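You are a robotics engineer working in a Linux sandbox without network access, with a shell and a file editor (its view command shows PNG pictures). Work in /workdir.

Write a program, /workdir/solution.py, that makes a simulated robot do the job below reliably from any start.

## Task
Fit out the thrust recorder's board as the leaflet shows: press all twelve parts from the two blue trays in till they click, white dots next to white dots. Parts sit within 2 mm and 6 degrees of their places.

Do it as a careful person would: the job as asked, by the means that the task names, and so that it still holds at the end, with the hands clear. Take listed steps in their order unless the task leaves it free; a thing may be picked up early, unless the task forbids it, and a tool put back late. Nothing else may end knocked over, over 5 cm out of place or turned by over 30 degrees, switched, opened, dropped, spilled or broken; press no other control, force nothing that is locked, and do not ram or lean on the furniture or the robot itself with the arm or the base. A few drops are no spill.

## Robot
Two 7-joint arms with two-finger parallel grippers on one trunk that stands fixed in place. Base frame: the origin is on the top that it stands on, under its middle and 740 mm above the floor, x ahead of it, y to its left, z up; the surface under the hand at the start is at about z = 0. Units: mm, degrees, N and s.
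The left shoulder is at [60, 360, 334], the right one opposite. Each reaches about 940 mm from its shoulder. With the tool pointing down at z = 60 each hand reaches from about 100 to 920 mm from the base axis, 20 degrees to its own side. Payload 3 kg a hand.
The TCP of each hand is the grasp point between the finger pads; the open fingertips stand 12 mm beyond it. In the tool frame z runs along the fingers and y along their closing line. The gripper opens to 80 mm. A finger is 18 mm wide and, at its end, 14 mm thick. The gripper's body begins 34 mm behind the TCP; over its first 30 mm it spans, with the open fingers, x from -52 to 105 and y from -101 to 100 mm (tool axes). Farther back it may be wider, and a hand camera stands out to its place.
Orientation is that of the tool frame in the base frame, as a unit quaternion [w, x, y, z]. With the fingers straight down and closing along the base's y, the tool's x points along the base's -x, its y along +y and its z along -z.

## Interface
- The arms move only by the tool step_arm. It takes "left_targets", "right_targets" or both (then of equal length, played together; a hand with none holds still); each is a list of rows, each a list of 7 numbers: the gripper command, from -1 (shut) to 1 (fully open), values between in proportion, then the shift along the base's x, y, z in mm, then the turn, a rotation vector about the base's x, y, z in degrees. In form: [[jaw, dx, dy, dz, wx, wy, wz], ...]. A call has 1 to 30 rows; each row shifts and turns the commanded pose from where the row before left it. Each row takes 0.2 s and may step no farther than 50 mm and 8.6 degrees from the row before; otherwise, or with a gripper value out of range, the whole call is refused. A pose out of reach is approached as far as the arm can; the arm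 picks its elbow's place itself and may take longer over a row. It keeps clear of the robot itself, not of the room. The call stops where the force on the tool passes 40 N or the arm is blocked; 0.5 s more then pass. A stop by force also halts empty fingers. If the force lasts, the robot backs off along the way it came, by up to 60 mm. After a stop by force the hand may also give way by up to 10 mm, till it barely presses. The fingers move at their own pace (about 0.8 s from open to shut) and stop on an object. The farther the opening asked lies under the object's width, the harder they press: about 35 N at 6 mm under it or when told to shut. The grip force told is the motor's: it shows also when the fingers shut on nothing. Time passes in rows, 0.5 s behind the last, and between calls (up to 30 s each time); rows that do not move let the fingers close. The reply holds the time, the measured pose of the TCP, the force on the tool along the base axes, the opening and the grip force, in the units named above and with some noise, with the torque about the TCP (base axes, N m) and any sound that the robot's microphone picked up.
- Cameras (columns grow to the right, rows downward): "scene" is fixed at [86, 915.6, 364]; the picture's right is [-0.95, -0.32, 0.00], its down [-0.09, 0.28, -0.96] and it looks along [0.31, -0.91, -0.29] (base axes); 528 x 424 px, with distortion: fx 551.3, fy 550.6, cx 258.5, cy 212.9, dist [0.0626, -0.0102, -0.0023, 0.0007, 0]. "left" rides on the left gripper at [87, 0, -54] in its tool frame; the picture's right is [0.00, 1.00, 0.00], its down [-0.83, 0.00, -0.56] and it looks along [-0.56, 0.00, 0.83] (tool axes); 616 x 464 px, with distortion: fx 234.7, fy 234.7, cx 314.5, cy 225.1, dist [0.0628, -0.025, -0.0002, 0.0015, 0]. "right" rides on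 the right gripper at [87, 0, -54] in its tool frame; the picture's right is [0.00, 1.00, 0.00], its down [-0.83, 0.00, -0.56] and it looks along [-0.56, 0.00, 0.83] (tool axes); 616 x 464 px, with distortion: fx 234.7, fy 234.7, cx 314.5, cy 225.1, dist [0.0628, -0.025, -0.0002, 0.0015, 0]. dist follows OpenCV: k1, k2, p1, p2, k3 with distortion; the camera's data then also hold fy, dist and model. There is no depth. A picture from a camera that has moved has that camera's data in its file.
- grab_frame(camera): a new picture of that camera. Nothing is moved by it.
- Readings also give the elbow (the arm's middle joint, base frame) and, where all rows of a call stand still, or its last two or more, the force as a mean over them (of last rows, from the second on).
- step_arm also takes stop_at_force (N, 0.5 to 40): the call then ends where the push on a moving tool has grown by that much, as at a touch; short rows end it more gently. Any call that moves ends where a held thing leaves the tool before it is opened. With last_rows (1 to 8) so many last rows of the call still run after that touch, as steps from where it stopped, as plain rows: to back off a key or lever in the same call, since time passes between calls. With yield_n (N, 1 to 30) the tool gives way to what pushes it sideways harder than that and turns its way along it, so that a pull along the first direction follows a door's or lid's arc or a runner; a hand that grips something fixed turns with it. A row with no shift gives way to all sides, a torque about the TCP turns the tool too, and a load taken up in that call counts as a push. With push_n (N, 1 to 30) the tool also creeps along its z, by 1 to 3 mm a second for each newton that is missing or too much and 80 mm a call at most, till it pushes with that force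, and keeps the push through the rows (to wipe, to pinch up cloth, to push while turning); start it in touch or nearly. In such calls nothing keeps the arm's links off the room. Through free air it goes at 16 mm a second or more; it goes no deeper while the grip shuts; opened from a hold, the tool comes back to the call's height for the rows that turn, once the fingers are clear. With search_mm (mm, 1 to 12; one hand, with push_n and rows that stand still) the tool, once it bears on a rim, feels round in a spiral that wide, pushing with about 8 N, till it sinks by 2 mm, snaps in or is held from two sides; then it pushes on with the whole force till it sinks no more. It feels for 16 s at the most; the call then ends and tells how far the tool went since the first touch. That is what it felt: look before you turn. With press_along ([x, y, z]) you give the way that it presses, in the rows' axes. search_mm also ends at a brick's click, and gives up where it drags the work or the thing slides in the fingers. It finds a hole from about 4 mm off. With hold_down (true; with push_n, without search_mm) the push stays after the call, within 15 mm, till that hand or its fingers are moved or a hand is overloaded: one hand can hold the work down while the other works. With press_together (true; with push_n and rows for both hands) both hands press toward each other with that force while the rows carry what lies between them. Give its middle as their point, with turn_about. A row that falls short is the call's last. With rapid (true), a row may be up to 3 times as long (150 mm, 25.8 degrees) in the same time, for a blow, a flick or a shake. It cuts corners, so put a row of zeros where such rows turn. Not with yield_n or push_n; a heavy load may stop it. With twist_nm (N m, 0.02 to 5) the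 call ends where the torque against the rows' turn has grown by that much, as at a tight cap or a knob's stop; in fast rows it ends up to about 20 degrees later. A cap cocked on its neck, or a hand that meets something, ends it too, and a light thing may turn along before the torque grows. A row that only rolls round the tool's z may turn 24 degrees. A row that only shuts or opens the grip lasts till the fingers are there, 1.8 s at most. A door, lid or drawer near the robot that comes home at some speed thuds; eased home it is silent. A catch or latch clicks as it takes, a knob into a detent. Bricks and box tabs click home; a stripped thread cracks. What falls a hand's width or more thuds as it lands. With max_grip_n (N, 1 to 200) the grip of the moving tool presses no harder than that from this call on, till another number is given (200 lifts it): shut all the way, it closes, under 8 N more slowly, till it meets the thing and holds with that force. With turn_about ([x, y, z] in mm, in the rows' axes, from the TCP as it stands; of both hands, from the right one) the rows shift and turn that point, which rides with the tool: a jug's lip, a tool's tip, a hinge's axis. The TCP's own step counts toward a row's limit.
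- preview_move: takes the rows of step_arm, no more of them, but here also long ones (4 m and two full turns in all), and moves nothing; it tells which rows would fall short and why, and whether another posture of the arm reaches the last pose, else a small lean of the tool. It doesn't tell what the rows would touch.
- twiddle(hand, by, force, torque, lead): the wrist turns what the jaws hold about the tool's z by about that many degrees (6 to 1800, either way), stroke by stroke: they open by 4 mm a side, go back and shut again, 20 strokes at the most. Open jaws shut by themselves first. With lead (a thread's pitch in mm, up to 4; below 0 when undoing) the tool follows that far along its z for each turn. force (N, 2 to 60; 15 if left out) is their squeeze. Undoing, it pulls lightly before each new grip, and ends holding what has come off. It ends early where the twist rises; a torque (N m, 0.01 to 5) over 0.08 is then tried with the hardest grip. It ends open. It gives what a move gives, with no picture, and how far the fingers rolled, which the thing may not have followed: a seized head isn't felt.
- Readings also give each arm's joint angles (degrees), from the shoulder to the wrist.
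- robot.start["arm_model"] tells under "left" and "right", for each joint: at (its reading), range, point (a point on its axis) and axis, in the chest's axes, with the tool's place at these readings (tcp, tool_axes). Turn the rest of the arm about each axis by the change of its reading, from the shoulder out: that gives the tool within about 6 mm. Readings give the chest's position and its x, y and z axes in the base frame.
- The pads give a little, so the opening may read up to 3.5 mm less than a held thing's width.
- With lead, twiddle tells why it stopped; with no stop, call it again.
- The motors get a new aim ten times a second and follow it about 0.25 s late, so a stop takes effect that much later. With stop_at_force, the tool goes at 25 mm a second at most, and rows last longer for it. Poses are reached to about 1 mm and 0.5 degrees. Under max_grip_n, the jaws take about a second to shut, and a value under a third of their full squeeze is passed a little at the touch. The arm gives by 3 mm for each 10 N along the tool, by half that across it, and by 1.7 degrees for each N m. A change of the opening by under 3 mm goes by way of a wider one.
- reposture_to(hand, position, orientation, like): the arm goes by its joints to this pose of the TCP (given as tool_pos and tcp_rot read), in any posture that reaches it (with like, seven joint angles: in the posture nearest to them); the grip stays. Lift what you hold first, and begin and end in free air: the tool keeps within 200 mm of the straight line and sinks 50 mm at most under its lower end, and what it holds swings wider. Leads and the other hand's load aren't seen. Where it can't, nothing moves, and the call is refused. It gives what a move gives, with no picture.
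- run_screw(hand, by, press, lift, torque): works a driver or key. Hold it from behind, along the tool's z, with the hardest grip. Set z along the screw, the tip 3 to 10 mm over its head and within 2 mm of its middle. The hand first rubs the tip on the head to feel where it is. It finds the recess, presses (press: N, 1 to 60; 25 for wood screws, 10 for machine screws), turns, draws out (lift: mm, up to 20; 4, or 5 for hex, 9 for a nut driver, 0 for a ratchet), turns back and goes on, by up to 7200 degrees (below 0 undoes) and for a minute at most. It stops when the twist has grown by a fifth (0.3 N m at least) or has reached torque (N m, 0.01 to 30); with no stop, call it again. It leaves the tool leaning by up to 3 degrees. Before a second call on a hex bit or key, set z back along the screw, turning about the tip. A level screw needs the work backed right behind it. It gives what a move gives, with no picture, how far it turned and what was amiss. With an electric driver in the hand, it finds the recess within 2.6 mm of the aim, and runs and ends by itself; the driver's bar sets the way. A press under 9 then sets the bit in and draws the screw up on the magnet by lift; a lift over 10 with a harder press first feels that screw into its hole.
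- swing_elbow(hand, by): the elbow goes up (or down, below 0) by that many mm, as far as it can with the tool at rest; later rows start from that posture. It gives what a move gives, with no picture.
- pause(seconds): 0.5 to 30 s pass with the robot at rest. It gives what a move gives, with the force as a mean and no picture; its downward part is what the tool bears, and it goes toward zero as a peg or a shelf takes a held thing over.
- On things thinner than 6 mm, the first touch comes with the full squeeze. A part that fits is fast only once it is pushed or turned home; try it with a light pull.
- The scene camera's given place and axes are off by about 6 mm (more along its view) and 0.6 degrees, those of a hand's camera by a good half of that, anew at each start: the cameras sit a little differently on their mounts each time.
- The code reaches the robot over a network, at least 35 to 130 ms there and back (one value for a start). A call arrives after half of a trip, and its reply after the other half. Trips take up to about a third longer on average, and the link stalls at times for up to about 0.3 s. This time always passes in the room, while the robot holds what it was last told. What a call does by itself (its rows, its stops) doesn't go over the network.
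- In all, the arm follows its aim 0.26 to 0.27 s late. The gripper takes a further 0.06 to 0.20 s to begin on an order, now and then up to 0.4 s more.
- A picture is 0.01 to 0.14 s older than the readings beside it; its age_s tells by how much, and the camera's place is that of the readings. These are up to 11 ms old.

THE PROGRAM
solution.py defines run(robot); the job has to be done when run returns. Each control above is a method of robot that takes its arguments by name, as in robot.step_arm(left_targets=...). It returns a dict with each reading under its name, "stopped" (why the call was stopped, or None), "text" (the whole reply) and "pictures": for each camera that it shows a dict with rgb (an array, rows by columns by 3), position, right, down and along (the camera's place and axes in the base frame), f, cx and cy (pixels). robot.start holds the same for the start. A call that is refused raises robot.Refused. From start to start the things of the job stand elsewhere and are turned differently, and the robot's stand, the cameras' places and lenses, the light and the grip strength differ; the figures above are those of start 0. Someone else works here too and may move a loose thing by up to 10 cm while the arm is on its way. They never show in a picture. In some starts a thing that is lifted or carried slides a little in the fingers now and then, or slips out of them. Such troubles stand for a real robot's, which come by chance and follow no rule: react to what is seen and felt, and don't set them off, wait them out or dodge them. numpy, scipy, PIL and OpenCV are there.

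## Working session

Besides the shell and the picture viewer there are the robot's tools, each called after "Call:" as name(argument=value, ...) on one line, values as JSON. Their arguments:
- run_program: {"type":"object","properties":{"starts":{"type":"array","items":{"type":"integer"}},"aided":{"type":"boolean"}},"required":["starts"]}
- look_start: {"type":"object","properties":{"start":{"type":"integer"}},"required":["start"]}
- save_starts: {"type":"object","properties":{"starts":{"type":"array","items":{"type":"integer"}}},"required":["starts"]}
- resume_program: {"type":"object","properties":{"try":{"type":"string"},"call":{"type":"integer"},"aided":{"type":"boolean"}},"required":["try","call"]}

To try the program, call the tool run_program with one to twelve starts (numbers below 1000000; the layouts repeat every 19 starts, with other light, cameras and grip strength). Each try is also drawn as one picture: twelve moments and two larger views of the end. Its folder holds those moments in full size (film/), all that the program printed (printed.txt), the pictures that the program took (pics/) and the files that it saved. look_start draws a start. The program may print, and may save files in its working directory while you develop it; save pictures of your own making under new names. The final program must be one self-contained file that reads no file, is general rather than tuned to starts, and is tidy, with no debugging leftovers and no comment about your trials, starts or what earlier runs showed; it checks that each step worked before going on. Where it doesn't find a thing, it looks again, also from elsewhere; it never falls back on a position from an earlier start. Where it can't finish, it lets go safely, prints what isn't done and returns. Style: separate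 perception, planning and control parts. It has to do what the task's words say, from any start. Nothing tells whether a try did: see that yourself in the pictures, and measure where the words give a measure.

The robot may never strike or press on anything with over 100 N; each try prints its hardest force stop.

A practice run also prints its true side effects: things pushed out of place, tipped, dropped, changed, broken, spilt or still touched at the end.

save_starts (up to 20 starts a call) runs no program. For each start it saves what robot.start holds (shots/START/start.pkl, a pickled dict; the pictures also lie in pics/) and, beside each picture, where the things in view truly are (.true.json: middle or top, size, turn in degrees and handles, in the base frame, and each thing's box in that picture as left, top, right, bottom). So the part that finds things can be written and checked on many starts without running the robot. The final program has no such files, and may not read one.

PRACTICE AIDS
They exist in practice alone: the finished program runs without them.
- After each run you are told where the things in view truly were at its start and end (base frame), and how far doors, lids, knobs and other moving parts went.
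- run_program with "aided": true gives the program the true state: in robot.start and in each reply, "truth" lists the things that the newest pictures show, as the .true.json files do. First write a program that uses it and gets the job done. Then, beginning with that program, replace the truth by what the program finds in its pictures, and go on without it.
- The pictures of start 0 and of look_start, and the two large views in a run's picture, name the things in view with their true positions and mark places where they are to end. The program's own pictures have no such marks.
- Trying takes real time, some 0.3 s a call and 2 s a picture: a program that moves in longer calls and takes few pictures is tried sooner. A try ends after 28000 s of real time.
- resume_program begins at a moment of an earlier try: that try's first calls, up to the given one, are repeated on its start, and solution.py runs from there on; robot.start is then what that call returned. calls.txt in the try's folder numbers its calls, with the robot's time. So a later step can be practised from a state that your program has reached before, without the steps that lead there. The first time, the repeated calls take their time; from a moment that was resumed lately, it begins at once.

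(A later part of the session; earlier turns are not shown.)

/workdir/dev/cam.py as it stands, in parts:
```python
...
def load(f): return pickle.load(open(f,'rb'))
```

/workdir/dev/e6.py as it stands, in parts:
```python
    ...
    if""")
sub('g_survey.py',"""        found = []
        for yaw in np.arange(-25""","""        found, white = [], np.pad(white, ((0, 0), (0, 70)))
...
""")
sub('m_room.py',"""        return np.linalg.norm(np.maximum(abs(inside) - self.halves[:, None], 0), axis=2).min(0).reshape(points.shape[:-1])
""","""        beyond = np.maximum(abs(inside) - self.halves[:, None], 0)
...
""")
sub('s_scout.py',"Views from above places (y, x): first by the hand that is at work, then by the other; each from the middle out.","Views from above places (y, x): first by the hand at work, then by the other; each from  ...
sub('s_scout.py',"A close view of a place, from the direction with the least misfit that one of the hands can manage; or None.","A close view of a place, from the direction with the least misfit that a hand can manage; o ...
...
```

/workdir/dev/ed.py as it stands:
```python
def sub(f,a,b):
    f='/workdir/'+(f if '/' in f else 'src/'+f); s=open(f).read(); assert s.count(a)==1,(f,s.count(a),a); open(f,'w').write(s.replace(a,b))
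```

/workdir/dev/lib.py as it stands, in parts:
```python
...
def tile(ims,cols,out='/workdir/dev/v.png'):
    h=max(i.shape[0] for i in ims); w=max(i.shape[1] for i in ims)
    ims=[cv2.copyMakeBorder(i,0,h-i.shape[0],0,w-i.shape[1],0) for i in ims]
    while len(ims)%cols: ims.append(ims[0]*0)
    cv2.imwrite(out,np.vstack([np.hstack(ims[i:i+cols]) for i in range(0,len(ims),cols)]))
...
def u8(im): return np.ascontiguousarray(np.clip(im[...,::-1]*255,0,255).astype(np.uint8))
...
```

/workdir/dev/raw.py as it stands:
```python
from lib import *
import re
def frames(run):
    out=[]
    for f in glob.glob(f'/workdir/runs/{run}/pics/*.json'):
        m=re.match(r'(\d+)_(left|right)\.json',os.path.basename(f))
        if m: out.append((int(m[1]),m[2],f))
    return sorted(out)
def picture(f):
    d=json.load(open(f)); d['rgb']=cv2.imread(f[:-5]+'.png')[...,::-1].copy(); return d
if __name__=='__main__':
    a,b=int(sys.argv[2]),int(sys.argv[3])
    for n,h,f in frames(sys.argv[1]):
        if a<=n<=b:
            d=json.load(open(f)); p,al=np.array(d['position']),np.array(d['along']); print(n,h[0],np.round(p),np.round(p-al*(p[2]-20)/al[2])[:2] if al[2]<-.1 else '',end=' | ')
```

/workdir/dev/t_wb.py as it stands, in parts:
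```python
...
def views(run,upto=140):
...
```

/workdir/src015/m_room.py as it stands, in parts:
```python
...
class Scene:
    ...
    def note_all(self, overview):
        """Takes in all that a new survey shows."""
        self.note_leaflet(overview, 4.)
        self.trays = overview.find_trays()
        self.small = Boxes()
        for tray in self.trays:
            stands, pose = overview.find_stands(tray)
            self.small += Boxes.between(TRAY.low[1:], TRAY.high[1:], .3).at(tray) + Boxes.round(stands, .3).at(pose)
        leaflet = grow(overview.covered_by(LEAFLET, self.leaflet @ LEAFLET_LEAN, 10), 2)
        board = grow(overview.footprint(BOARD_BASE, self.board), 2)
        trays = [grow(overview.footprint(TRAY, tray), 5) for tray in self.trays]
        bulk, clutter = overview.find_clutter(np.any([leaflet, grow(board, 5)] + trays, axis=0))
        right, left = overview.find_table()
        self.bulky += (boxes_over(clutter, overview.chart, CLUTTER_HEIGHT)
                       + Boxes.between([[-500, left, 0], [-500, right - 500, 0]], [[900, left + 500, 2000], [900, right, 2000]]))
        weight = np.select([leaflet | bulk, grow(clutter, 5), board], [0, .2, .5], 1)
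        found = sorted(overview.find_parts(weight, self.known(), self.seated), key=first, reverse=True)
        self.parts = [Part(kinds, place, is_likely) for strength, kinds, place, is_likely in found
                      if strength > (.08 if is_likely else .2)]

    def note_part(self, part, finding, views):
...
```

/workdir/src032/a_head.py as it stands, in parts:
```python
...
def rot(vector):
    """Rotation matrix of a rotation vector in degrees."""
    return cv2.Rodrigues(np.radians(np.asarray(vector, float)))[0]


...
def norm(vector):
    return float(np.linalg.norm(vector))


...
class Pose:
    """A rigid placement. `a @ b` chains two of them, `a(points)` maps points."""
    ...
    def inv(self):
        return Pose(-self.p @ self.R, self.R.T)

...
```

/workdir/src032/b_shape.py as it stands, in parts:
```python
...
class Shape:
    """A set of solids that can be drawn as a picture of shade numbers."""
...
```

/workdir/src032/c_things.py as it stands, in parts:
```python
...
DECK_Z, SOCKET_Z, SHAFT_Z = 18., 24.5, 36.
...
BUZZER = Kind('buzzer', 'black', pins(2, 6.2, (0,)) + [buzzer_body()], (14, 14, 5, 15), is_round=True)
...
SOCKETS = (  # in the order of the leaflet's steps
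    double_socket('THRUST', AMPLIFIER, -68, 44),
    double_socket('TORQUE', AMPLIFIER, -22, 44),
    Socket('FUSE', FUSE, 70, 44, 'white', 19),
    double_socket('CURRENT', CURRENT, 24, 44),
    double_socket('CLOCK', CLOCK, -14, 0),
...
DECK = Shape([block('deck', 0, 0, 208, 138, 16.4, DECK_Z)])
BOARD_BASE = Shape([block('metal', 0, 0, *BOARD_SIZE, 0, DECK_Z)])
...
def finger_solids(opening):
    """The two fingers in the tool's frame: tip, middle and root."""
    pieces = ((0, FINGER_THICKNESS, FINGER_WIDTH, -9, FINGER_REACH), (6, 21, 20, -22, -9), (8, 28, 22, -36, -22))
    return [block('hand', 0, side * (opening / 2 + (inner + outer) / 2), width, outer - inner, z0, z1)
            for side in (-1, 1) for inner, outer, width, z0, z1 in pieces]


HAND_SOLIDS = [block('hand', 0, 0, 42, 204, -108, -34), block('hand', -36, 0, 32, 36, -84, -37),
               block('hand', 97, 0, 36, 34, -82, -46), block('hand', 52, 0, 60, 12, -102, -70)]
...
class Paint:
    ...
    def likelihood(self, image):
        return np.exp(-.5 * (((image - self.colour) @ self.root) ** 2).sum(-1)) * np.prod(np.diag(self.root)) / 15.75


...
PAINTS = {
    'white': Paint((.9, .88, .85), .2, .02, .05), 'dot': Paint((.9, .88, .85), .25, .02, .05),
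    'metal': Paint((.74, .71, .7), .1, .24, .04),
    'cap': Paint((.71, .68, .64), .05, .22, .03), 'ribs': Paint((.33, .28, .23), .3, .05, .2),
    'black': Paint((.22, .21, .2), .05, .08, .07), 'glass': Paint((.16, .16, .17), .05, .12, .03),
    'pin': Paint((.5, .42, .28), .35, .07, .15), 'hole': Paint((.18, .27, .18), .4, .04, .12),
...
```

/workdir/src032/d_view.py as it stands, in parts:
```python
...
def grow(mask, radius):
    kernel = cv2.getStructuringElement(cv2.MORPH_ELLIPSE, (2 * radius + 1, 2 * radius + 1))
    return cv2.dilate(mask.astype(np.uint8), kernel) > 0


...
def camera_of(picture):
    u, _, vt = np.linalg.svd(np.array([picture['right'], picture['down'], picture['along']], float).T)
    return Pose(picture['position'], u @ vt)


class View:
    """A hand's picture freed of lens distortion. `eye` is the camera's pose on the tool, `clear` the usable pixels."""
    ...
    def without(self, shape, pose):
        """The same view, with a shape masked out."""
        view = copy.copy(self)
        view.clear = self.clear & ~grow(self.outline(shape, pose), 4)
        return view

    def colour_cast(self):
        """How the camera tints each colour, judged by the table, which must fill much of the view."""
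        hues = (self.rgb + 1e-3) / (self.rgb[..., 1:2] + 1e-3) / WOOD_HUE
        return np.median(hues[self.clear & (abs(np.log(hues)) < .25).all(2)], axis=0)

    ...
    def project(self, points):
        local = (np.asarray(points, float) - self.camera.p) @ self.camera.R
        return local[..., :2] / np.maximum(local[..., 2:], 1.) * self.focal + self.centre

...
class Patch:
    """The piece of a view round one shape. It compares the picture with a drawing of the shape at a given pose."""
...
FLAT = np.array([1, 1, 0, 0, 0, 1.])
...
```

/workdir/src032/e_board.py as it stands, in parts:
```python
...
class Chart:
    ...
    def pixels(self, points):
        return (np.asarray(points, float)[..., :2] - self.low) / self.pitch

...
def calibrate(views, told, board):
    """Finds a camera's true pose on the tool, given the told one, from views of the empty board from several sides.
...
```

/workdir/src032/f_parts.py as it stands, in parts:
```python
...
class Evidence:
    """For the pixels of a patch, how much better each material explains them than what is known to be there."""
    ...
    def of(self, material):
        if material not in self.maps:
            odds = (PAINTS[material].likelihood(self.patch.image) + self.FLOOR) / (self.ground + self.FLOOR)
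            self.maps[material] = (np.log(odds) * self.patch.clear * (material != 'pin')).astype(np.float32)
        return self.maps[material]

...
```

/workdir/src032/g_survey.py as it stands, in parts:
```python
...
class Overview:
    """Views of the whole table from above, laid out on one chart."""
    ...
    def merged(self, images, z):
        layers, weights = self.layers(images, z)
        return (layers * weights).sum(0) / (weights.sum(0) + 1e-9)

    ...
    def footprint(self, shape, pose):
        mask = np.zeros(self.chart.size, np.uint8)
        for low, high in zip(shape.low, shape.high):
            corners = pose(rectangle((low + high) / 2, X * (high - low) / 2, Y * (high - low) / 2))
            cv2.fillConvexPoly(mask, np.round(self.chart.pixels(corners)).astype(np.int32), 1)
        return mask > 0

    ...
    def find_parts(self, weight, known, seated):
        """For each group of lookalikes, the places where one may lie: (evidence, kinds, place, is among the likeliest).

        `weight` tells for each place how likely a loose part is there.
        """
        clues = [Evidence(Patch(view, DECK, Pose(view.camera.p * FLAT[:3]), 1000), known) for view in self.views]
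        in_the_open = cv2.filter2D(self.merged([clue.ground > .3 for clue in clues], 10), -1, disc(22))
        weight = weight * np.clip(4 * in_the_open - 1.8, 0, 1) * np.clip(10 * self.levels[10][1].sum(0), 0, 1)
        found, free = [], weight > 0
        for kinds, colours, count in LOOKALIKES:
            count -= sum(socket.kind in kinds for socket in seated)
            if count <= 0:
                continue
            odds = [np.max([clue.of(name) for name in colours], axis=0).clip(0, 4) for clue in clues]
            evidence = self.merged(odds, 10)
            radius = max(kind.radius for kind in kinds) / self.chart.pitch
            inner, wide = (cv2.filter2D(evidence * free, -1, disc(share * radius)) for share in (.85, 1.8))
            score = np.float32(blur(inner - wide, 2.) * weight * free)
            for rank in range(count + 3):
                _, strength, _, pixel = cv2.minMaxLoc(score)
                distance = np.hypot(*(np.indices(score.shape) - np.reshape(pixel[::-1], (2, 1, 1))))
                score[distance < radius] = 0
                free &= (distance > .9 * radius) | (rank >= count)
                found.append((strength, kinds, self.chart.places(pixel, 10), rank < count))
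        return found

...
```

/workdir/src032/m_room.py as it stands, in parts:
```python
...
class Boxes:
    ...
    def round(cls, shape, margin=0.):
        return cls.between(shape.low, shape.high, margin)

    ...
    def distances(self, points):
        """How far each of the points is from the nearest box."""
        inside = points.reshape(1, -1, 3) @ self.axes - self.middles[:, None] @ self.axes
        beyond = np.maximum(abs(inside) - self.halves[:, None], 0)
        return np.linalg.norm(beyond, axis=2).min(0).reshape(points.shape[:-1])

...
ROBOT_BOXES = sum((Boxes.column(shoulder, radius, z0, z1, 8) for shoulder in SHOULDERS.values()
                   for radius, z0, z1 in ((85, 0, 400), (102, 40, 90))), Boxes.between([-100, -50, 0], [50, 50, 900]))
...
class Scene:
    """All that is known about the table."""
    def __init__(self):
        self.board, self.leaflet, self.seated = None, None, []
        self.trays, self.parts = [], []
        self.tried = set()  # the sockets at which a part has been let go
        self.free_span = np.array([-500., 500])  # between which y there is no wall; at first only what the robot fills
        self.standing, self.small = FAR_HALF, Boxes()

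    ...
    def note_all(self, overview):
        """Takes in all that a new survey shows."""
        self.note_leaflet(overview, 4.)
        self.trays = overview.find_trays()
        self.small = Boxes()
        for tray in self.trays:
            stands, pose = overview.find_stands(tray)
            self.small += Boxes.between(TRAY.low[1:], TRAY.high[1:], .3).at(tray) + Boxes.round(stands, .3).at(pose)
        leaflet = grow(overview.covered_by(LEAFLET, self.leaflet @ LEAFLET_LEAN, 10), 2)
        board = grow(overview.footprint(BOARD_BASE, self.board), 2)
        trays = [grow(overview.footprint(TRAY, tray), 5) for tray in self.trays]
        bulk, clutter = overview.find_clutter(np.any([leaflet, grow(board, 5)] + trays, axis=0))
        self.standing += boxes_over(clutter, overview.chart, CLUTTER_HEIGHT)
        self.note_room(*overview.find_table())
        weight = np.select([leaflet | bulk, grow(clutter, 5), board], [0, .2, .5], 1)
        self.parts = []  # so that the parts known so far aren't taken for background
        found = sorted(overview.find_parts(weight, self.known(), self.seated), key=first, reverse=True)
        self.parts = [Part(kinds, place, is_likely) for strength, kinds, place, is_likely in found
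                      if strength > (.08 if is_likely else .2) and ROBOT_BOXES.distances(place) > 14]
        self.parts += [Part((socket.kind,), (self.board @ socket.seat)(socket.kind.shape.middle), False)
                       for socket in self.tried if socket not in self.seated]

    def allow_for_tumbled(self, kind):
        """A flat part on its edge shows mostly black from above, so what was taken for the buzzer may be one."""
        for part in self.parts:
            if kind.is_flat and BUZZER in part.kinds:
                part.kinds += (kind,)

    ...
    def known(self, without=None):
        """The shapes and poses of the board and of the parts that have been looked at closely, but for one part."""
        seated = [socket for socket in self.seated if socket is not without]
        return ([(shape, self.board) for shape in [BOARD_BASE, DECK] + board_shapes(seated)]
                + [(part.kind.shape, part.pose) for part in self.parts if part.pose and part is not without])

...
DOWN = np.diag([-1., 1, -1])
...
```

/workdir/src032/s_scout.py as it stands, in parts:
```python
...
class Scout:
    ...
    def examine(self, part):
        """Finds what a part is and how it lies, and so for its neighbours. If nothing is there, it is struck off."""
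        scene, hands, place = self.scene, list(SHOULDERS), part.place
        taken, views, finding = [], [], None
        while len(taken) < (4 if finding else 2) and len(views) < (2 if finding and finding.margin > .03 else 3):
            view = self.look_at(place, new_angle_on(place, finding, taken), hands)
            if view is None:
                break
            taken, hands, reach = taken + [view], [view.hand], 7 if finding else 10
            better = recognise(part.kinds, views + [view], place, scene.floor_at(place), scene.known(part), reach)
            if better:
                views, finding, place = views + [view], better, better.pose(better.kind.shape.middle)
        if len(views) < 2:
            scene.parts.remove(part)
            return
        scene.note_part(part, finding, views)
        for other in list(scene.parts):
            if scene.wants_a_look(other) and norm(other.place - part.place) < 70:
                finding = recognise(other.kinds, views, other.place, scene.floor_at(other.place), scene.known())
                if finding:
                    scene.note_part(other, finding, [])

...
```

```bash
cd /workdir/dev; grep -n "PAINTS\b" -A22 ../src/c_things.py | head -60; grep -n "class Paint" -A22 ../src/*.py | cut -d- -f3- | head -50; cat ../src/e_board.py | sed -n 1,70p; cat > rw.py <<'E'
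from raw import *
class Run:
    def __init__(s,run,cal,board):
        s.fr={(n,h):f for n,h,f in frames(run)}; s.by={n:(h,f) for n,h,f in frames(run) if n}
        s.eye0={}
        for h in('left','right'):
            c=camera_of(picture(s.fr[0,h])); s.eye0[h]=Pose([87,0,-54],DOWN.T@c.R)
        s.eye=dict(s.eye0); s.cast={}
        for h in s.eye:
            s.cast[h]=np.median([s.view(n,False).colour_cast() for n in [n for n,(g,f) in s.by.items() if g==h and json.load(open(f))['position'][2]>300][:5]],axis=0)
        for h,ns in cal.items():
            s.eye[h],s.board,m=calibrate([s.view(n) for n in ns],s.eye0[h],board); print(h,m,s.board.p)
    def view(s,n,cast=True,width=60):
        h,f=s.by[n]; p=picture(f); v=View(p,h,camera_of(p)@s.eye0[h].inv(),s.eye[h])
        if cast: v.rgb/=s.cast[h]
        return v.without(Shape(finger_solids(width)+finger_solids(20)+HAND_SOLIDS[:1]),v.tool)
E
cat > t390.py <<'E'
from rw import *
R=Run('032_start390',{'right':[29,34,40,44,50,54],'left':[73,77,84,87,94,97]},Pose([392,-9,0],rot(Z*-87)))
ims=[]
for n in (655,674,700,719,748,832,901,920,694,736,739,1081):
    v=R.view(n); c,r=np.round(v.project(np.array([373,-40,25.]))).astype(int); k=45 if v.camera.p[2]>300 else 80
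    im=u8(v.rgb[max(r-k,0):r+k,max(c-k,0):c+k]); 
    if im.size: ims.append(cv2.resize(im,(320,320),interpolation=cv2.INTER_CUBIC))
tile(ims,4)
E
export OMP_NUM_THREADS=1; python3 t390.py
```

```text
162:PAINTS = {
163-    'white': Paint((.9, .88, .85), .2, .02, .05), 'dot': Paint((.9, .88, .85), .25, .02, .05),
164-    'metal': Paint((.74, .71, .7), .1, .24, .04),
165-    'cap': Paint((.71, .68, .64), .05, .22, .03), 'ribs': Paint((.33, .28, .23), .3, .05, .2),
166-    'black': Paint((.22, .21, .2), .05, .08, .07), 'glass': Paint((.16, .16, .17), .05, .12, .03),
167-    'pin': Paint((.5, .42, .28), .35, .07, .15), 'hole': Paint((.18, .27, .18), .4, .04, .12),
168-    'gold': Paint((.36, .33, .24), .33, .07, .2), 'tan': Paint((.64, .53, .35), .19, .04, .04),
169-    'green': Paint((.29, .54, .33), .2, .08, .05), 'red': Paint((.62, .27, .25), .2, .15, .03),
170-    'blue': Paint((.26, .34, .59), .17, .08, .03), 'purple': Paint((.39, .29, .49), .15, .09, .05),
171-    'teal': Paint((.27, .5, .49), .23, .13, .03), 'orange': Paint((.84, .44, .24), .24, .1, .03),
172-    'yellow': Paint((.86, .72, .23), .25, .13, .03), 'deck': Paint((.47, .32, .22), .2, .06, .04),
173-    'tray': Paint((.52, .64, .73), .2, .07, .02), 'wood': Paint((.62, .47, .31), .2, .05, .02),
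174-}
../src/c_things.py:149:class Paint:
    """How a material looks: its usual colour, how much shading changes it, and how much white glare it may add."""

    def __init__(self, colour, shading=.25, glare=.05, tint=.07):
        self.colour = np.array(colour, np.float32)
        spread = shading ** 2 * np.outer(colour, colour) + glare ** 2 + np.diag((tint * self.colour) ** 2 + .015 ** 2)
        self.root = np.linalg.cholesky(np.linalg.inv(spread)).astype(np.float32)

    def likelihood(self, image):
        return np.exp(-.5 * (((image - self.colour) @ self.root) ** 2).sum(-1)) * np.prod(np.diag(self.root)) / 15.75


WOOD_HUE = np.float32([1.32, 1, .65])
PAINTS = {
    'white': Paint((.9, .88, .85), .2, .02, .05), 'dot': Paint((.9, .88, .85), .25, .02, .05),
    'metal': Paint((.74, .71, .7), .1, .24, .04),
    'cap': Paint((.71, .68, .64), .05, .22, .03), 'ribs': Paint((.33, .28, .23), .3, .05, .2),
    'black': Paint((.22, .21, .2), .05, .08, .07), 'glass': Paint((.16, .16, .17), .05, .12, .03),
    'pin': Paint((.5, .42, .28), .35, .07, .15), 'hole': Paint((.18, .27, .18), .4, .04, .12),
    'gold': Paint((.36, .33, .24), .33, .07, .2), 'tan': Paint((.64, .53, .35), .19, .04, .04),
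    'green': Paint((.29, .54, .33), .2, .08, .05), 'red': Paint((.62, .27, .25), .2, .15, .03),
    'blue': Paint((.26, .34, .59), .17, .08, .03), 'purple': Paint((.39, .29, .49), .15, .09, .05),
    'teal': Paint((.27, .5, .49), .23, .13, .03), 'orange': Paint((.84, .44, .24), .24, .1, .03),


# ======================================================================================================================
# Perception: the board, and each camera's true place on its hand
# ======================================================================================================================

class Chart:
    """A level rectangle of the room as a picture: columns grow along x and rows along y."""

    def __init__(self, low, high, pitch):
        self.low, self.pitch = np.array(low[:2], float), pitch
        self.size = tuple(np.ceil((np.array(high[:2]) - self.low) / pitch).astype(int)[::-1])

    def places(self, pixels, z=0.):
        flat = np.asarray(pixels, float) * self.pitch + self.low
        return np.concatenate([flat, np.full(flat.shape[:-1] + (1,), float(z))], axis=-1)

    def pixels(self, points):
        return (np.asarray(points, float)[..., :2] - self.low) / self.pitch

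    def grid(self, z):
        return self.places(np.dstack(np.mgrid[:self.size[0], :self.size[1]][::-1]), z)

    def lay_out(self, views, z):
        """The views projected on a level, each place from the nearest camera that sees it; and where that is any."""
        grid = self.grid(z)
        image, nearest = np.zeros(self.size + (3,), np.float32), np.full(self.size, np.inf)
        for view in views:
            distance = np.where(view.sees(grid), np.linalg.norm(grid - view.camera.p, axis=2), np.inf)
            source = blur(view.rgb, max(.3, .4 * self.pitch * view.focal[0] / view.camera.p[2]))
            warped = cv2.remap(source, view.project(grid).astype(np.float32), None, cv2.INTER_LINEAR)
            image[distance < nearest] = warped[distance < nearest]
            nearest = np.minimum(nearest, distance)
        return image, np.isfinite(nearest)


def contrast(image, known, sigma):
    """How much each pixel differs from its surroundings, whatever the light."""
    weight = known.astype(np.float32)[..., None]
    level = np.log(image + .1)
    return weight * np.clip(level - blur(level * weight, sigma) / np.maximum(blur(weight, sigma), 1e-3), -.8, .8)


def best_match(image, pattern):
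    """Where a pattern fits a picture best: the likeness, from -1 to 1, and the pixel of the pattern's first corner."""
    energy = cv2.matchTemplate((image ** 2).sum(2), pattern.any(axis=2).astype(np.float32), cv2.TM_CCORR)
    scale = norm(pattern) * np.sqrt(np.maximum(energy, .1 * norm(pattern) ** 2)) + 1e-6
    _, likeness, _, corner = cv2.minMaxLoc(cv2.matchTemplate(image, pattern, cv2.TM_CCORR) / scale)
    return likeness, np.array(corner)


def board_shapes(seated):
    """What is to be seen of the board: the shape of each socket, or of the part in it, in the board's frame."""
    return [socket.fitted if socket in seated else socket.shape for socket in SOCKETS]


def paint_board(project, eye, size, seated):
    """The board in its plain colours, and the pixels that it covers."""
    image, known = np.zeros(size + (3,), np.float32), np.zeros(size, bool)
    for shape in [DECK] + sorted(board_shapes(seated), key=lambda shape: -norm(shape.middle - eye)):
        canvas = shape.draw(project(shape.corners), eye, size)
        colours = np.array([PAINTS[material].colour for material in shape.materials])
        image[canvas > 0] = colours[canvas[canvas > 0] - 1]
        known |= canvas > 0
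    return image, known


def search_board(view, seated):
    """Looks for the board, turned any way, in a view from above. Gives its likeness and its rough pose."""
    chart = Chart(view.camera.p - 340, view.camera.p + 340, 2.)
right 0.8086728047323382 [391.5   -9.52  -0.04]
left 1.0459303011908727 [390.1   -8.84  -0.14]
```

View /workdir/dev/v.png

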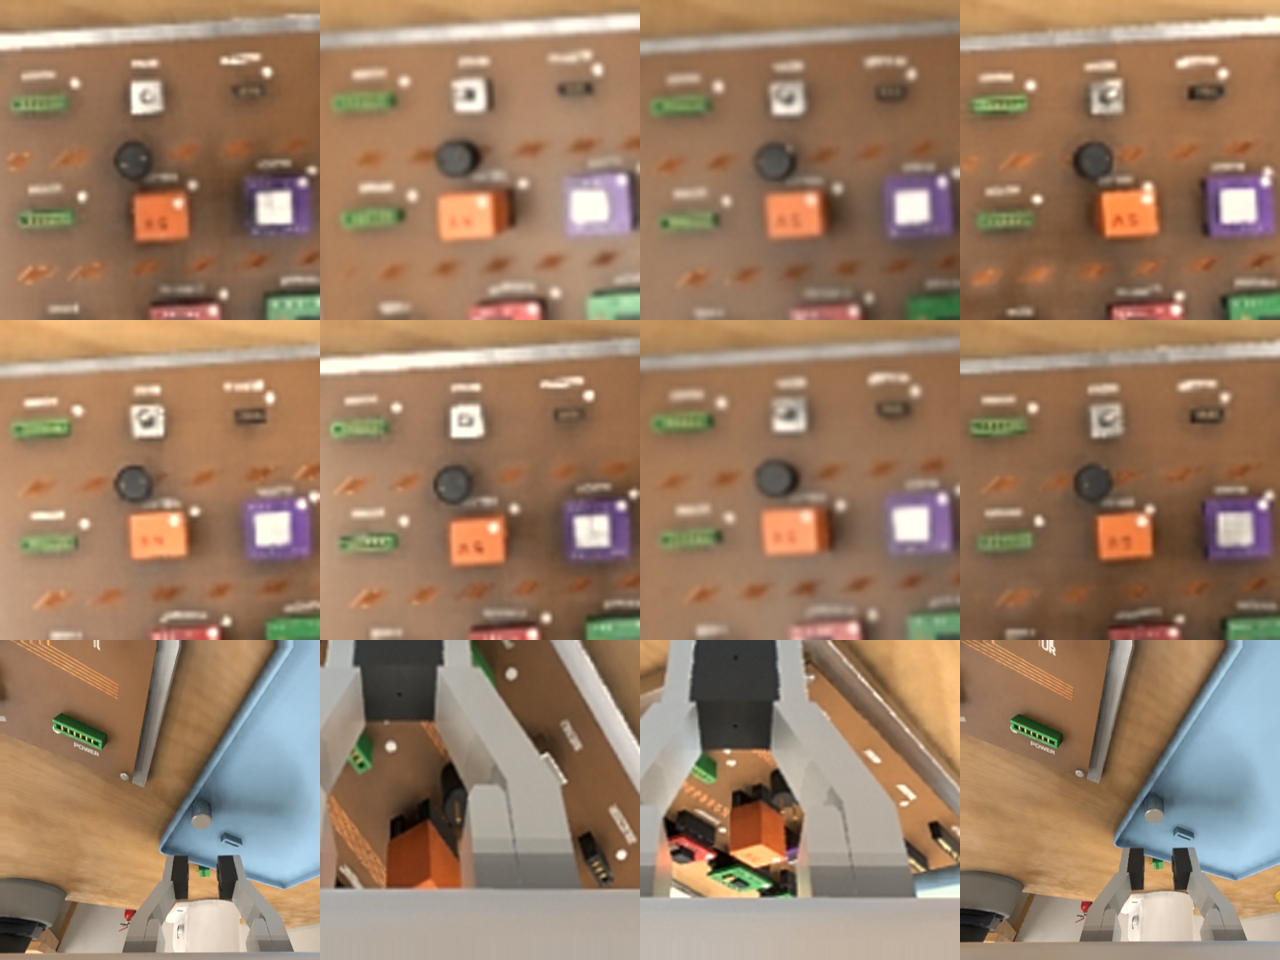

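```bash
cd /workdir/dev; sed -n 95,148p ../src/c_things.py; cat > t390.py <<'E'
from rw import *
R=Run('032_start390',{'right':[29,34,40,44,50,54],'left':[73,77,84,87,94,97]},Pose([392,-9,0],rot(Z*-87)))
for ns in ([655,659,663,667,674,678,682,687],[700,704,708,712,719,723,728,732],[748,752,756,760,768,772,776,780],[813,817,821,825,832,836,840,844,848]):
    sc=Scene(); sc.board=R.board; sc.seated=list(SOCKETS[:7])
    ov=Overview([R.view(n) for n in ns],R.board)
    fp=ov.find_parts
    def spy(*a):
        f=fp(*a); print([(round(s,2),np.round(p[:2]).tolist(),l) for s,k,p,l in f if BUZZER in k]); return f
    ov.find_parts=spy
    sc.note_all(ov)
v=ov.views[4]; clue=Evidence(Patch(v,DECK,Pose(v.camera.p*FLAT[:3]),1000),sc.known())
c,r=np.round(v.project(np.array([373,-50,28.]))).astype(int)
print(v.rgb[r,c],PAINTS['black'].likelihood(v.rgb[r,c]),clue.ground[r,c]); print(np.round(clue.of('black')[r-7:r+8,c-7:c+8],1))
tile([cv2.resize(u8(x[r-70:r+70,c-70:c+110]),None,fx=3,fy=3) for x in (v.rgb,np.dstack([clue.of('black')/4]*3),np.dstack([clue.of('cap')/4]*3),np.dstack([(clue.ground>.3)*1.]*3))],2)
E
export OMP_NUM_THREADS=1; python3 t390.py
```

```text
        else:
            solids = [block(material, x, y + row, length, 4.85, DECK_Z, SOCKET_Z).mark(
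                'gold', rectangle([x, y + row, SOCKET_Z], (length / 2 - 2.4) * X, Y), Z) for row in rows]
        if dot:
            solids.append(Solid('white', [(circle(x - dot[0], y - dot[1], DECK_Z, 1.75), Z, 'mark')]))
        self.shape = Shape(solids)
        self.fitted = Shape([solid for solid in solids if solid.high[2] <= SOCKET_Z]
                            + [solid.shifted(self.seat.p) for solid in kind.shape.solids if solid.high[2] > 5.6])


def double_socket(label, kind, x, y):
    length, width = np.ceil(2 * kind.body[1, :2])
    return Socket(label, kind, x, y, 'black', length - 1.6, (2.5 - width / 2, width / 2 - 2.5),
                  (length / 2 + 3, width / 2 + 1))


SOCKETS = (  # in the order of the leaflet's steps
    double_socket('THRUST', AMPLIFIER, -68, 44),
    double_socket('TORQUE', AMPLIFIER, -22, 44),
    Socket('FUSE', FUSE, 70, 44, 'white', 19),
    double_socket('CURRENT', CURRENT, 24, 44),
    double_socket('CLOCK', CLOCK, -14, 0),
    double_socket('CPU', PROCESSOR, -66, 0),
    double_socket('RELAY', RELAY, 30, 0),
    Socket('BUZZER', BUZZER, -6, -44, 'black', 11.4, dot=(8, 7)),
    double_socket('DISPLAY', DISPLAY, -60, -44),
    Socket('MOTOR', PLUG, 74, 0, 'green', 20.4, dot=(13.5, 7)),
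    Socket('POWER', PLUG, 74, -44, 'green', 20.4, dot=(13.5, 7)),
    Socket('MENU', KNOB, 33, -44),
)
DECK = Shape([block('deck', 0, 0, 208, 138, 16.4, DECK_Z)])
BOARD_BASE = Shape([block('metal', 0, 0, *BOARD_SIZE, 0, DECK_Z)])
TRAY = Shape([block('tray', 0, 0, TRAY_SIZE, TRAY_SIZE, 0, TRAY_FLOOR_Z)]
             + [block('tray', *(axis * sign * (TRAY_SIZE - TRAY_RIM_WIDTH) / 2),
                      *(TRAY_SIZE - axis * (TRAY_SIZE - TRAY_RIM_WIDTH)), TRAY_FLOOR_Z, TRAY_RIM_Z)
                for axis in np.eye(2) for sign in (1, -1)])
TRAY_STANDS = (Shape([block('tray', 60 * sign, 42 * sign, 24, 9, TRAY_FLOOR_Z, 11.5) for sign in (1, -1)]),
               Shape([block('tray', 60 * sign, -42 * sign, 9, 24, TRAY_FLOOR_Z, 11.5) for sign in (1, -1)]))
LEAFLET_WIDTH, LEAFLET_DEPTH, LEAFLET_LEAN = 420., 193., Pose(R=rot(Y * 31))
LEAFLET = Shape([block('white', 90, 0, 180, LEAFLET_WIDTH, 0, 310)])


def finger_solids(opening):
    """The two fingers in the tool's frame: tip, middle and root."""
    pieces = ((0, FINGER_THICKNESS, FINGER_WIDTH, -9, FINGER_REACH), (6, 21, 20, -22, -9), (8, 28, 22, -36, -22))
    return [block('hand', 0, side * (opening / 2 + (inner + outer) / 2), width, outer - inner, z0, z1)
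            for side in (-1, 1) for inner, outer, width, z0, z1 in pieces]


HAND_SOLIDS = [block('hand', 0, 0, 42, 204, -108, -34), block('hand', -36, 0, 32, 36, -84, -37),
               block('hand', 97, 0, 36, 34, -82, -46), block('hand', 52, 0, 60, 12, -102, -70)]
WRIST_SOLIDS = [block('hand', 0, 0, 100, 100, -270, -108)]


right 0.8086728047323382 [391.5   -9.52  -0.04]
left 1.0459303011908727 [390.1   -8.84  -0.14]
[(1.29, [325.0, -173.0], True), (1.26, [572.0, -434.0], True), (1.21, [572.0, -265.0], False), (1.16, [470.0, -235.0], False), (1.02, [468.0, -370.0], False)]
[(1.26, [324.0, -172.0], True), (1.26, [607.0, -334.0], True), (1.24, [607.0, -506.0], False), (1.04, [606.0, -413.0], False), (0.83, [10.0, -53.0], False)]
[(1.28, [622.0, -400.0], True), (1.26, [324.0, -173.0], True), (1.17, [626.0, -302.0], False), (1.07, [518.0, -203.0], False), (0.73, [655.0, -409.0], False)]
[(1.28, [325.0, -172.0], True), (1.22, [571.0, -370.0], True), (1.22, [571.0, -541.0], False), (1.11, [470.0, -340.0], False), (1.08, [474.0, -26.0], False)]
[0.25 0.25 0.24] 886.11 20.366385
[[-6.2 -6.1 -6.  -5.7 -5.5 -5.2 -4.7 -3.5 -3.6 -4.2 -4.9 -5.1 -5.3 -5.6 -5.9]
 [-6.1 -6.  -5.8 -5.3 -4.7 -3.4 -1.7  0.1 -0.2 -1.1 -2.3 -3.5 -4.7 -5.6 -6. ]
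 [-6.1 -5.8 -5.6 -4.2 -1.2  2.1  3.   3.4  3.4  3.   2.2 -0.4 -3.9 -5.3 -5.5]
 [-6.1 -5.6 -4.9 -0.7  3.   3.9  3.9  4.   4.   4.   3.7  2.3 -1.3 -4.2 -4.7]
 [-6.2 -5.7 -3.6  2.8  3.5  3.6  3.8  3.8  3.8  3.8  4.   3.6  2.1 -2.2 -4.2]
 [-6.2 -5.3  0.2  3.3  3.3  3.4  3.8  3.9  3.8  3.5  3.7  4.   3.2 -0.4 -3.4]
 [-5.8 -4.5  2.7  3.2  3.3  3.5  3.8  3.8  3.6  3.1  3.5  4.1  3.5  0.5 -2.4]
 [-5.1 -3.4  3.   2.9  2.9  3.5  3.6  3.8  3.8  3.6  3.6  4.1  3.6  1.7 -1.6]
 [-4.7 -2.7  2.8  1.9  0.3  3.1  3.6  3.8  3.8  3.8  3.9  4.1  3.5  1.5 -1.7]
 [-4.2 -2.3  1.7  3.1  2.7  3.3  3.5  3.6  3.7  3.8  4.   4.1  3.3  1.4 -0.4]
 [-4.5 -3.1 -0.6  3.2  3.3  3.3  3.4  3.4  3.6  3.9  4.2  3.9  2.6  1.5  0.9]
 [-4.2 -3.4 -1.9  1.1  3.3  3.5  3.7  3.8  3.9  4.1  3.9  2.4  0.9 -0.4 -1.7]
 [-5.  -4.2 -2.8 -1.9 -0.5  1.7  2.9  3.6  3.5  3.   0.   0.  -0.4 -1.6  0. ]
 [-5.3 -4.8 -4.2 -3.5 -2.7 -1.  -0.1  1.   0.   0.   0.   0.   0.   0.  -0. ]
 [-5.4 -5.3 -4.5 -3.8 -3.5 -2.5 -0.9  0.4  0.   0.   0.   0.  -0.1 -1.3 -2.6]]
```

View /workdir/dev/v.png

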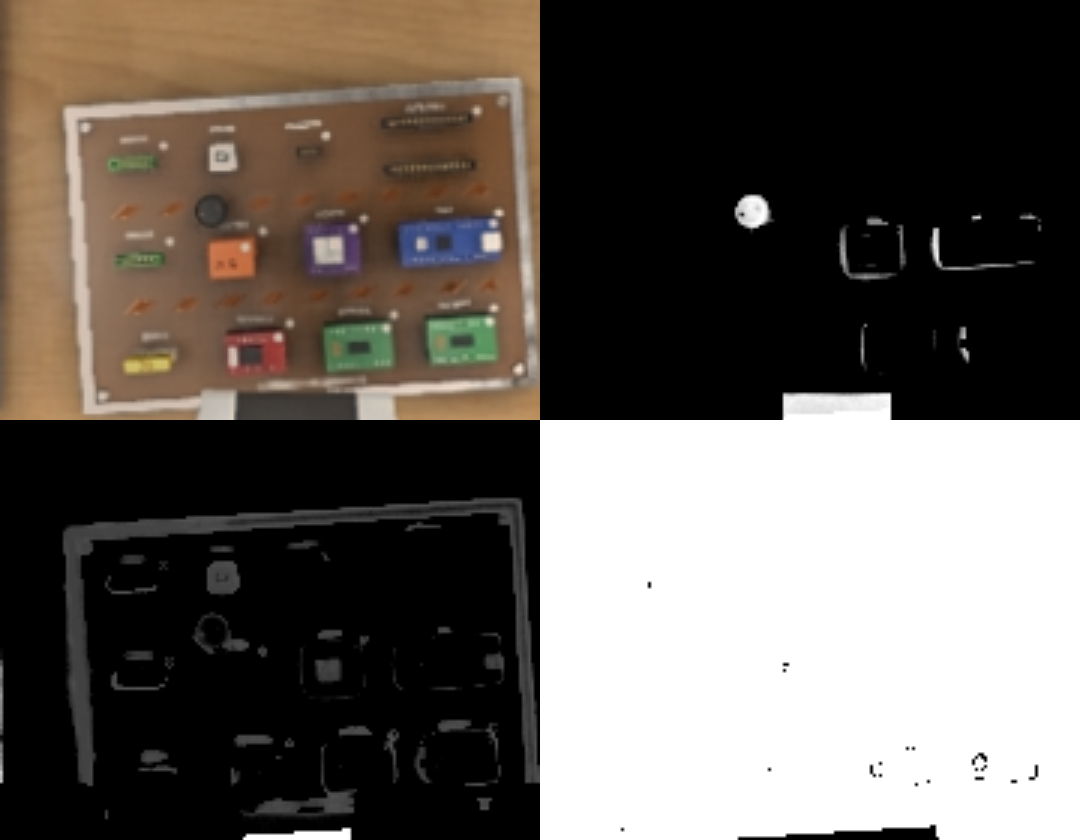

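```bash
cd /workdir/dev; sed -i 's/finger_solids(width)+finger_solids(20)/finger_solids(0)+finger_solids(28)/' rw.py; export OMP_NUM_THREADS=1; cat > t390.py <<'E'
from rw import *
R=Run('032_start390',{'right':[29,34,40,44,50,54],'left':[73,77,84,87,94,97]},Pose([392,-9,0],rot(Z*-87)))
for ns in ([655,659,663,667,674,678,682,687],[700,704,708,712,719,723,728,732],[748,752,756,760,768,772,776,780],[817,821,825,832,836,840,844,848]):
    sc=Scene(); sc.board=R.board; sc.seated=list(SOCKETS[:7])
    ov=Overview([R.view(n) for n in ns],R.board)
    fp=ov.find_parts
    def spy(*a):
        global W; W=a[0]
        f=fp(*a); print([(round(s,2),np.round(p[:2]).tolist(),l) for s,k,p,l in f if BUZZER in k]); return f
    ov.find_parts=spy
    sc.note_all(ov)
clues=[Evidence(Patch(v,DECK,Pose(v.camera.p*FLAT[:3]),1000),sc.known()) for v in ov.views]
odds=[np.max([clue.of(name) for name in ('cap','black')], axis=0).clip(0, 4) for clue in clues]
c,r=np.round(ov.chart.pixels(R.board.p)).astype(int)
tile([cv2.resize(u8(np.dstack([x]*3)[r-100:r+100,c-70:c+70]),None,fx=3,fy=3) for x in (ov.merged(odds,10)/4,ov.merged(odds,28)/4,W)],3)
E
python3 t390.py
```

```text
right 0.891890893122212 [391.5   -9.51  -0.03]
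left 1.0851664559470735 [390.11  -8.84  -0.14]
[(1.3, [325.0, -173.0], True), (0.81, [10.0, 58.0], True), (0.65, [458.0, 460.0], False), (0.56, [10.0, -55.0], False), (0.5, [76.0, -266.0], False)]
[(1.27, [324.0, -172.0], True), (0.82, [10.0, -53.0], True), (0.59, [10.0, 55.0], False), (0.55, [72.0, 263.0], False), (0.41, [374.0, -49.0], False)]
[(1.25, [324.0, -173.0], True), (0.55, [512.0, 740.0], True), (0.54, [19.0, 56.0], False), (0.49, [10.0, -55.0], False), (0.49, [74.0, -265.0], False)]
[(1.29, [325.0, -173.0], True), (0.84, [10.0, -56.0], True), (0.53, [320.0, -160.0], False), (0.52, [260.0, 460.0], False), (0.5, [10.0, 55.0], False)]
```

View /workdir/dev/v.png

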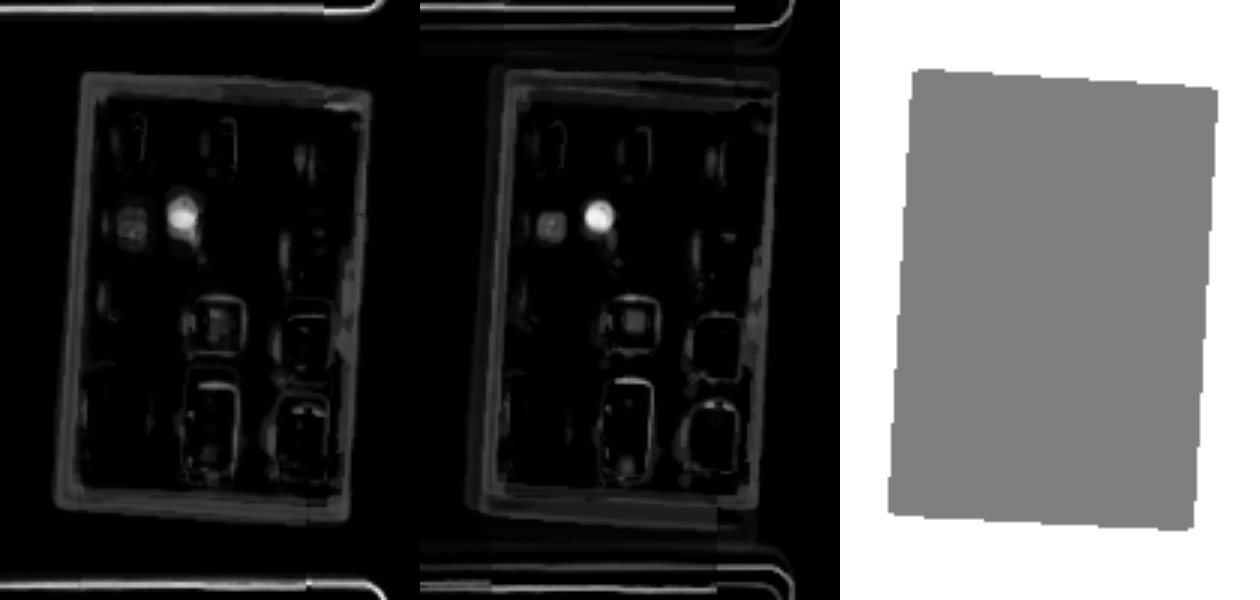

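```bash
cd /workdir/dev; python3 - <<'E'
from ed import sub
sub('g_survey.py', """        found, free = [], weight > 0
""", """        found, free, on_board = [], weight > 0, self.footprint(BOARD_BASE, self.board)
""")
sub('g_survey.py', """            evidence = self.merged(odds, 10)
""", """            evidence = np.where(on_board, self.merged(odds, DECK_Z + 10), self.merged(odds, 10))
""")
sub('m_room.py', """        weight = np.select([leaflet | bulk, grow(clutter, 5), board], [0, .2, .5], 1)
""", """        weight = np.select([leaflet | bulk, grow(clutter, 5), board], [0, .2, .6], 1) * self.promise(overview.chart)
""")
sub('m_room.py', """                      if strength > (.08 if is_likely else .2) and ROBOT_BOXES.distances(place) > 14]
""", """                      if strength > (.08 if is_likely else .2)]
""")
sub('m_room.py', """    def allow_for_tumbled(self, kind):
""", """    def promise(self, chart):
        \"\"\"How worth a look each place is: hardly at all on the robot, and less with each close look in vain.\"\"\"
        grid = chart.grid(10)[2::4, 2::4]
        blanks = sum(np.linalg.norm((grid - place)[..., :2], axis=2) < 18 for place in self.blanks)
        return cv2.resize(np.where(ROBOT_BOXES.distances(grid) < 14, .01, .6 ** blanks), chart.size[::-1])

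    def allow_for_tumbled(self, kind):
""")
sub('m_room.py', """        self.tried = set()  # the sockets at which a part has been let go
""", """        self.tried = set()  # the sockets at which a part has been let go
        self.blanks = []  # the places at which a close look showed no part
""")
sub('s_scout.py', """            scene.parts.remove(part)
            return
""", """            scene.parts.remove(part)
            scene.blanks.append(part.place)
            return
""")
E
export OMP_NUM_THREADS=1; time python3 t390.py; cd ../runs; ls -d 02[6-9]* 03* | tr '\n' ' '; grep -l "force on the tool passed" 02[3-9]*/log.txt 03*/log.txt | tr '\n' ' '; cat ../dev/z_log.py
```

```text
right 0.891890893122212 [391.5   -9.51  -0.03]
left 1.0851664559470735 [390.11  -8.84  -0.14]
[(1.3, [325.0, -173.0], True), (0.65, [458.0, 460.0], True), (0.54, [374.0, -49.0], False), (0.49, [320.0, -160.0], False), (0.43, [70.0, 262.0], False)]
[(1.27, [324.0, -172.0], True), (0.51, [374.0, -49.0], True), (0.5, [70.0, 262.0], False), (0.37, [328.0, -158.0], False), (0.34, [454.0, 458.0], False)]
[(1.25, [324.0, -173.0], True), (0.55, [512.0, 740.0], True), (0.53, [376.0, -49.0], False), (0.45, [264.0, 754.0], False), (0.42, [328.0, -160.0], False)]
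[(1.29, [325.0, -173.0], True), (0.55, [374.0, -50.0], True), (0.53, [320.0, -160.0], False), (0.52, [260.0, 460.0], False), (0.43, [72.0, 262.0], False)]
026_start133 026_start134 026_start138 026_start140 026_start148 026_start151 026_start155 026_start158 026_start161 026_start162 026_start165 026_start327 027_start151 027_start153 027_start157 027_start160 027_start166 027_start167 027_start169 027_start170 027_start176 027_start179 027_start189 027_start208 028_start162 029_start192 029_start195 029_start197 029_start198 029_start200 029_start201 029_start202 029_start203 029_start204 029_start205 029_start206 029_start207 030_start211 030_start214 030_start217 030_start219 030_start220 030_start221 030_start222 030_start223 030_start224 030_start225 030_start226 031_start342 031_start344 031_start347 031_start349 031_start350 031_start352 031_start353 031_start354 031_start356 031_start357 031_start358 031_start359 032_start380 032_start382 032_start384 032_start388 032_start390 032_start391 032_start392 032_start393 032_start394 032_start396 032_start397 032_start398 023_start116/log.txt 023_start117/log.txt 023_start118/log.txt 023_start125/log.txt 023_start127/log.txt 026_start134/log.txt 026_start148/log.txt 026_start161/log.txt 027_start153/log.txt 027_start170/log.txt 031_start344/log.txt 

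# ---- development only ----
import pickle, time, traceback, os, sys
np.set_printoptions(precision=2,suppress=True,linewidth=200)
REPLAY=globals().get('REPLAY')
LOG=sys.stdout if REPLAY else open('log.txt','w')
class Capped(BaseException): pass
CAP=2100
class Spy:
    def __init__(s,robot):
        s.r=robot; s.start=robot.start; s.Refused=robot.Refused; s.n=0; s.truth=[]; s.rec=None if REPLAY else open('rec.pkl','wb'); s.t=0; s.note('start',{},robot.start)
    def note(s,name,k,r):
        if isinstance(r,dict):
            s.truth=r.get('truth') or s.truth; s.t=r.get('t',s.t)
            r={**r,'pictures':{c:{**p,'rgb':cv2.imencode('.png',p['rgb'])[1]} for c,p in r.get('pictures',{}).items() if name in('start','grab_frame')}} if s.rec else r
        if s.rec: pickle.dump((name,k,r),s.rec); s.rec.flush()
    def __getattr__(s,n):
        def f(**k):
            s.n+=1
            if s.t>CAP: raise Capped
            try: r=getattr(s.r,n)(**k)
            except s.Refused as e: s.note(n,k,str(e)); log('   REFUSED',n,str(e)[:150]); raise
            s.note(n,k,r)
            if n=='preview_move':
                if 'every row' not in r['text']: log('   pv',r['text'].split()[0],r['text'].split('(row')[-1].replace('(1 is at the shoulder)','').replace(' reaches the last pose','').split('; it does')[0][:110])
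            else:
                if r.get('stopped'): log('   stop',str(r['stopped']).replace('the force on the tool changed by as much as was asked','TOUCH').split('; the commanded')[0][11:170])
                for l in r['text'].split('\n'):
                    if l.startswith('heard'): log('  ',l)
            return r
        return f
def log(*a): print('%4d'%SPY.n,*a,file=LOG,flush=True)
def P(p): return '%s y%.0f t%.0f'%(p.p.round(1),yaw_of(p),angle_between(-p.R[:,2],Z))
def truth_near(kind,pose,R=np.eye(3)):
    c=pose(kind.shape.middle); T=[t for t in SPY.truth if t['name'].split()[-1] in kind.name or t['name'].split()[1] in kind.name]
    T=[t for t in T if norm(c-t['centre'])<25]
    if not T: return ''
    t=min(T,key=lambda t:norm(c-t['centre'])); return 'TRUE d%s dyaw %.0f tilt %s'%(((c-t['centre'])@R).round(1),wrap(heading(pose.R[:,0])-t['yaw']),t['tilt'])
def after(owner,name,tell,before=None):
    old=owner[name] if isinstance(owner,dict) else getattr(owner,name)
    def new(*a,**k):
        t=time.process_time(); b=before(*a,**k) if before else None
        try: r=old(*a,**k)
        except Setback as e:
            if not hasattr(e,'told'): e.told=1; log('!!! SETBACK in',name,e)
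            raise
        try: s=tell(r,b,*a,**k) if tell else None
        except Exception as e: s='LOGFAIL %r'%e
        t=time.process_time()-t
        if s: log(name,s,'(%.0fs)'%t if t>4 else '')
        return r
    if isinstance(owner,dict): owner[name]=new
    else: setattr(owner,name,new)
G=globals()
after(G,'search_board',lambda r,b,*a:'%.2f %s %.0f'%(r[0],r[1].p.round(),heading(r[1].R[:,0])))
after(G,'calibrate',lambda r,b,v,*a:'%d views %s %s board %s %.1f misfit %.2f'%(len(v),r[0].p,rotvec(r[0].R),r[1].p,heading(r[1].R[:,0]),r[2]))
after(G,'recognise',lambda r,b,k,v,pl,*a:'%dv '%len(v)+('None %s %s'%(k[0].name,pl.round()) if r is None else '%s %s y%.0f up%s low%.1f s%.1f m%.2f %s'%(r.kind.name,r.pose(r.kind.shape.middle).round(1),heading(r.pose.R[:,0]),r.pose.R[2].round(1),lowest(r.kind,r.pose),r.strength,r.margin,truth_near(r.kind,r.pose))))
after(G,'refit',lambda r,b,k,v,p,*a:'%dv %s s%.1f %s'%(len(v),p.twist_to(r[0])[[0,1,2,5]].round(1),r[1],truth_near(k,r[0])))
after(G,'fit_grip',lambda r,b,v,k,g,*x:'%s marks %s %s'%(g.twist_to(r).round(1),[round(sum(c.marks(k,v.tool@r@Pose(R=rot(Z*t))) for c in gather([v],(v.tool@r)(k.shape.middle),k.radius+3,()))) for t in(0,180)],truth_near(k,v.tool@r,v.tool.R)))
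after(G,'fit_offered',lambda r,b,k,o,v,p:'%s facing %.0f dot %.0f %s'%(p.twist_to(r[0]).round(1),heading(r[1].R[:,0]),r[2],truth_near(k,r[0])))
_tb=track_board
def track_board(*a):
    r=_tb(*a); G['LIKE']=r[0]; return r
after(Scout,'follow_board',lambda r,b,s,*a:'%s %.2f %s'%(r,LIKE,b.twist_to(s.scene.board)[[0,1,2,5]].round(1)),lambda s,*a:s.scene.board)
after(Scene,'note_all',lambda r,b,s,o:'leaflet %s trays %s\n      '%(s.leaflet.p.round(),[t.p[:2].round().tolist() for t in s.trays])+' '.join('%s%s%s'%(p.kind.name[:4],p.place[:2].round().astype(int).tolist(),'' if p.is_likely else '?') for p in s.parts))
after(Fitter,'advance',None,lambda s,k:log('=====',k.label,'t=%.0f cpu=%.0f'%(SPY.t,time.process_time())))
after(Fitter,'pick',None,lambda s,h,p,o:log('pick',h,P(p.pose@o.tool),'in part',o.tool.p.round(1),'open',o.opening,'cost %.1f'%o.cost))
after(Fitter,'drag',None,lambda s,a,p,t,sh:log('drag',a.name,P(p.pose@t),sh))
after(Fitter,'hand_over',None,lambda s,a,b,t,m:log('hand_over',m.p,P(m@t.tool)))
after(Fitter,'put_down',lambda r,b,s,a:str(s.scene.parts[0].place.round()))
after(Fitter,'make_safe',lambda *a:'done')
after(Scout,'feel_table_height',lambda r,b,s,a:'%.2f'%r)
after(Fitter,'push_home',lambda r,*a:str(r))
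after(Arm,'is_held_down',lambda r,b,a:'%s %s'%(r,a.force))
after(Scout,'sees_seated',lambda r,*a:'' if r else 'NO')
after(Hands,'try_travel',lambda r,b,s,a,g,*x,**k:'' if r else 'NO %s %s'%(a.name,P(g)))
after(Arm,'swing',lambda r,b,a,q,*x:'%s off %s'%(q.round(),(a.posture-q).round()) if r and abs(a.posture-q).max()>12 else '')
after(Arm,'ease_in',lambda r,b,a,p,*x:'short %.1f off %s F %s'%(r,((a.pose.p-p.p)@p.R).round(1),a.force))
after(G,'buzzer_spin',lambda r,b,v,p:'%d %s'%(r,truth_near(BUZZER,p)))
after(Arm,'rub',lambda r,b,a,*x:' '.join('%.1f/%.0f/%.0f'%(p[2],f[2],norm(f[:2])) for p,f in STEPS),lambda *a:STEPS.clear())
after(Arm,'grip',lambda r,b,a,k,p,h:'w %.1f/%.1f F %s'%(a.width,h.width,a.force))
STEPS=[]; W=[]
after(Arm,'weigh',lambda r,b,a:W.append(r))
after(Arm,'lift_free',lambda r,b,a,*x:'%s %s w %.1f'%(r,np.round(W,1),a.width) if r else '',lambda *a:W.clear())
after(Arm,'step',lambda r,b,a,*x:STEPS.append((a.pose.p,a.force)))
after(Arm,'press',lambda r,b,a,g,*x:'%s h%.1f %s '%(*r,P(g))+' '.join('%.1f/%.0f'%(p[2]-g.p[2],f[2]) for p,f in STEPS)+' side %s F %s'%(((STEPS[-2][0]-g.p)@g.R)[:2].round(1),(STEPS[-2][1]@g.R)[:2].round()),lambda *a:STEPS.clear())
for _n in('find','get_bearings','survey','confirm'): after(Scout,_n,None)
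for _n in('take_stock','seat','check_seated'): after(Fitter,_n,None)
after(Fitter,'inspect',lambda *a:'done',lambda s:log('===== INSPECT'))
Fitter.MOST_STEPS=10
_run=run
def run(robot):
    global SPY
    SPY=Spy(robot)
    try: _run(SPY)
    except Capped: log('CAPPED')
    except Exception: log(traceback.format_exc()); raise
    log('END t=%.0f cpu=%.0f'%(SPY.t,time.process_time()))
real	0m28.991s
user	0m28.094s
sys	0m1.453s
```

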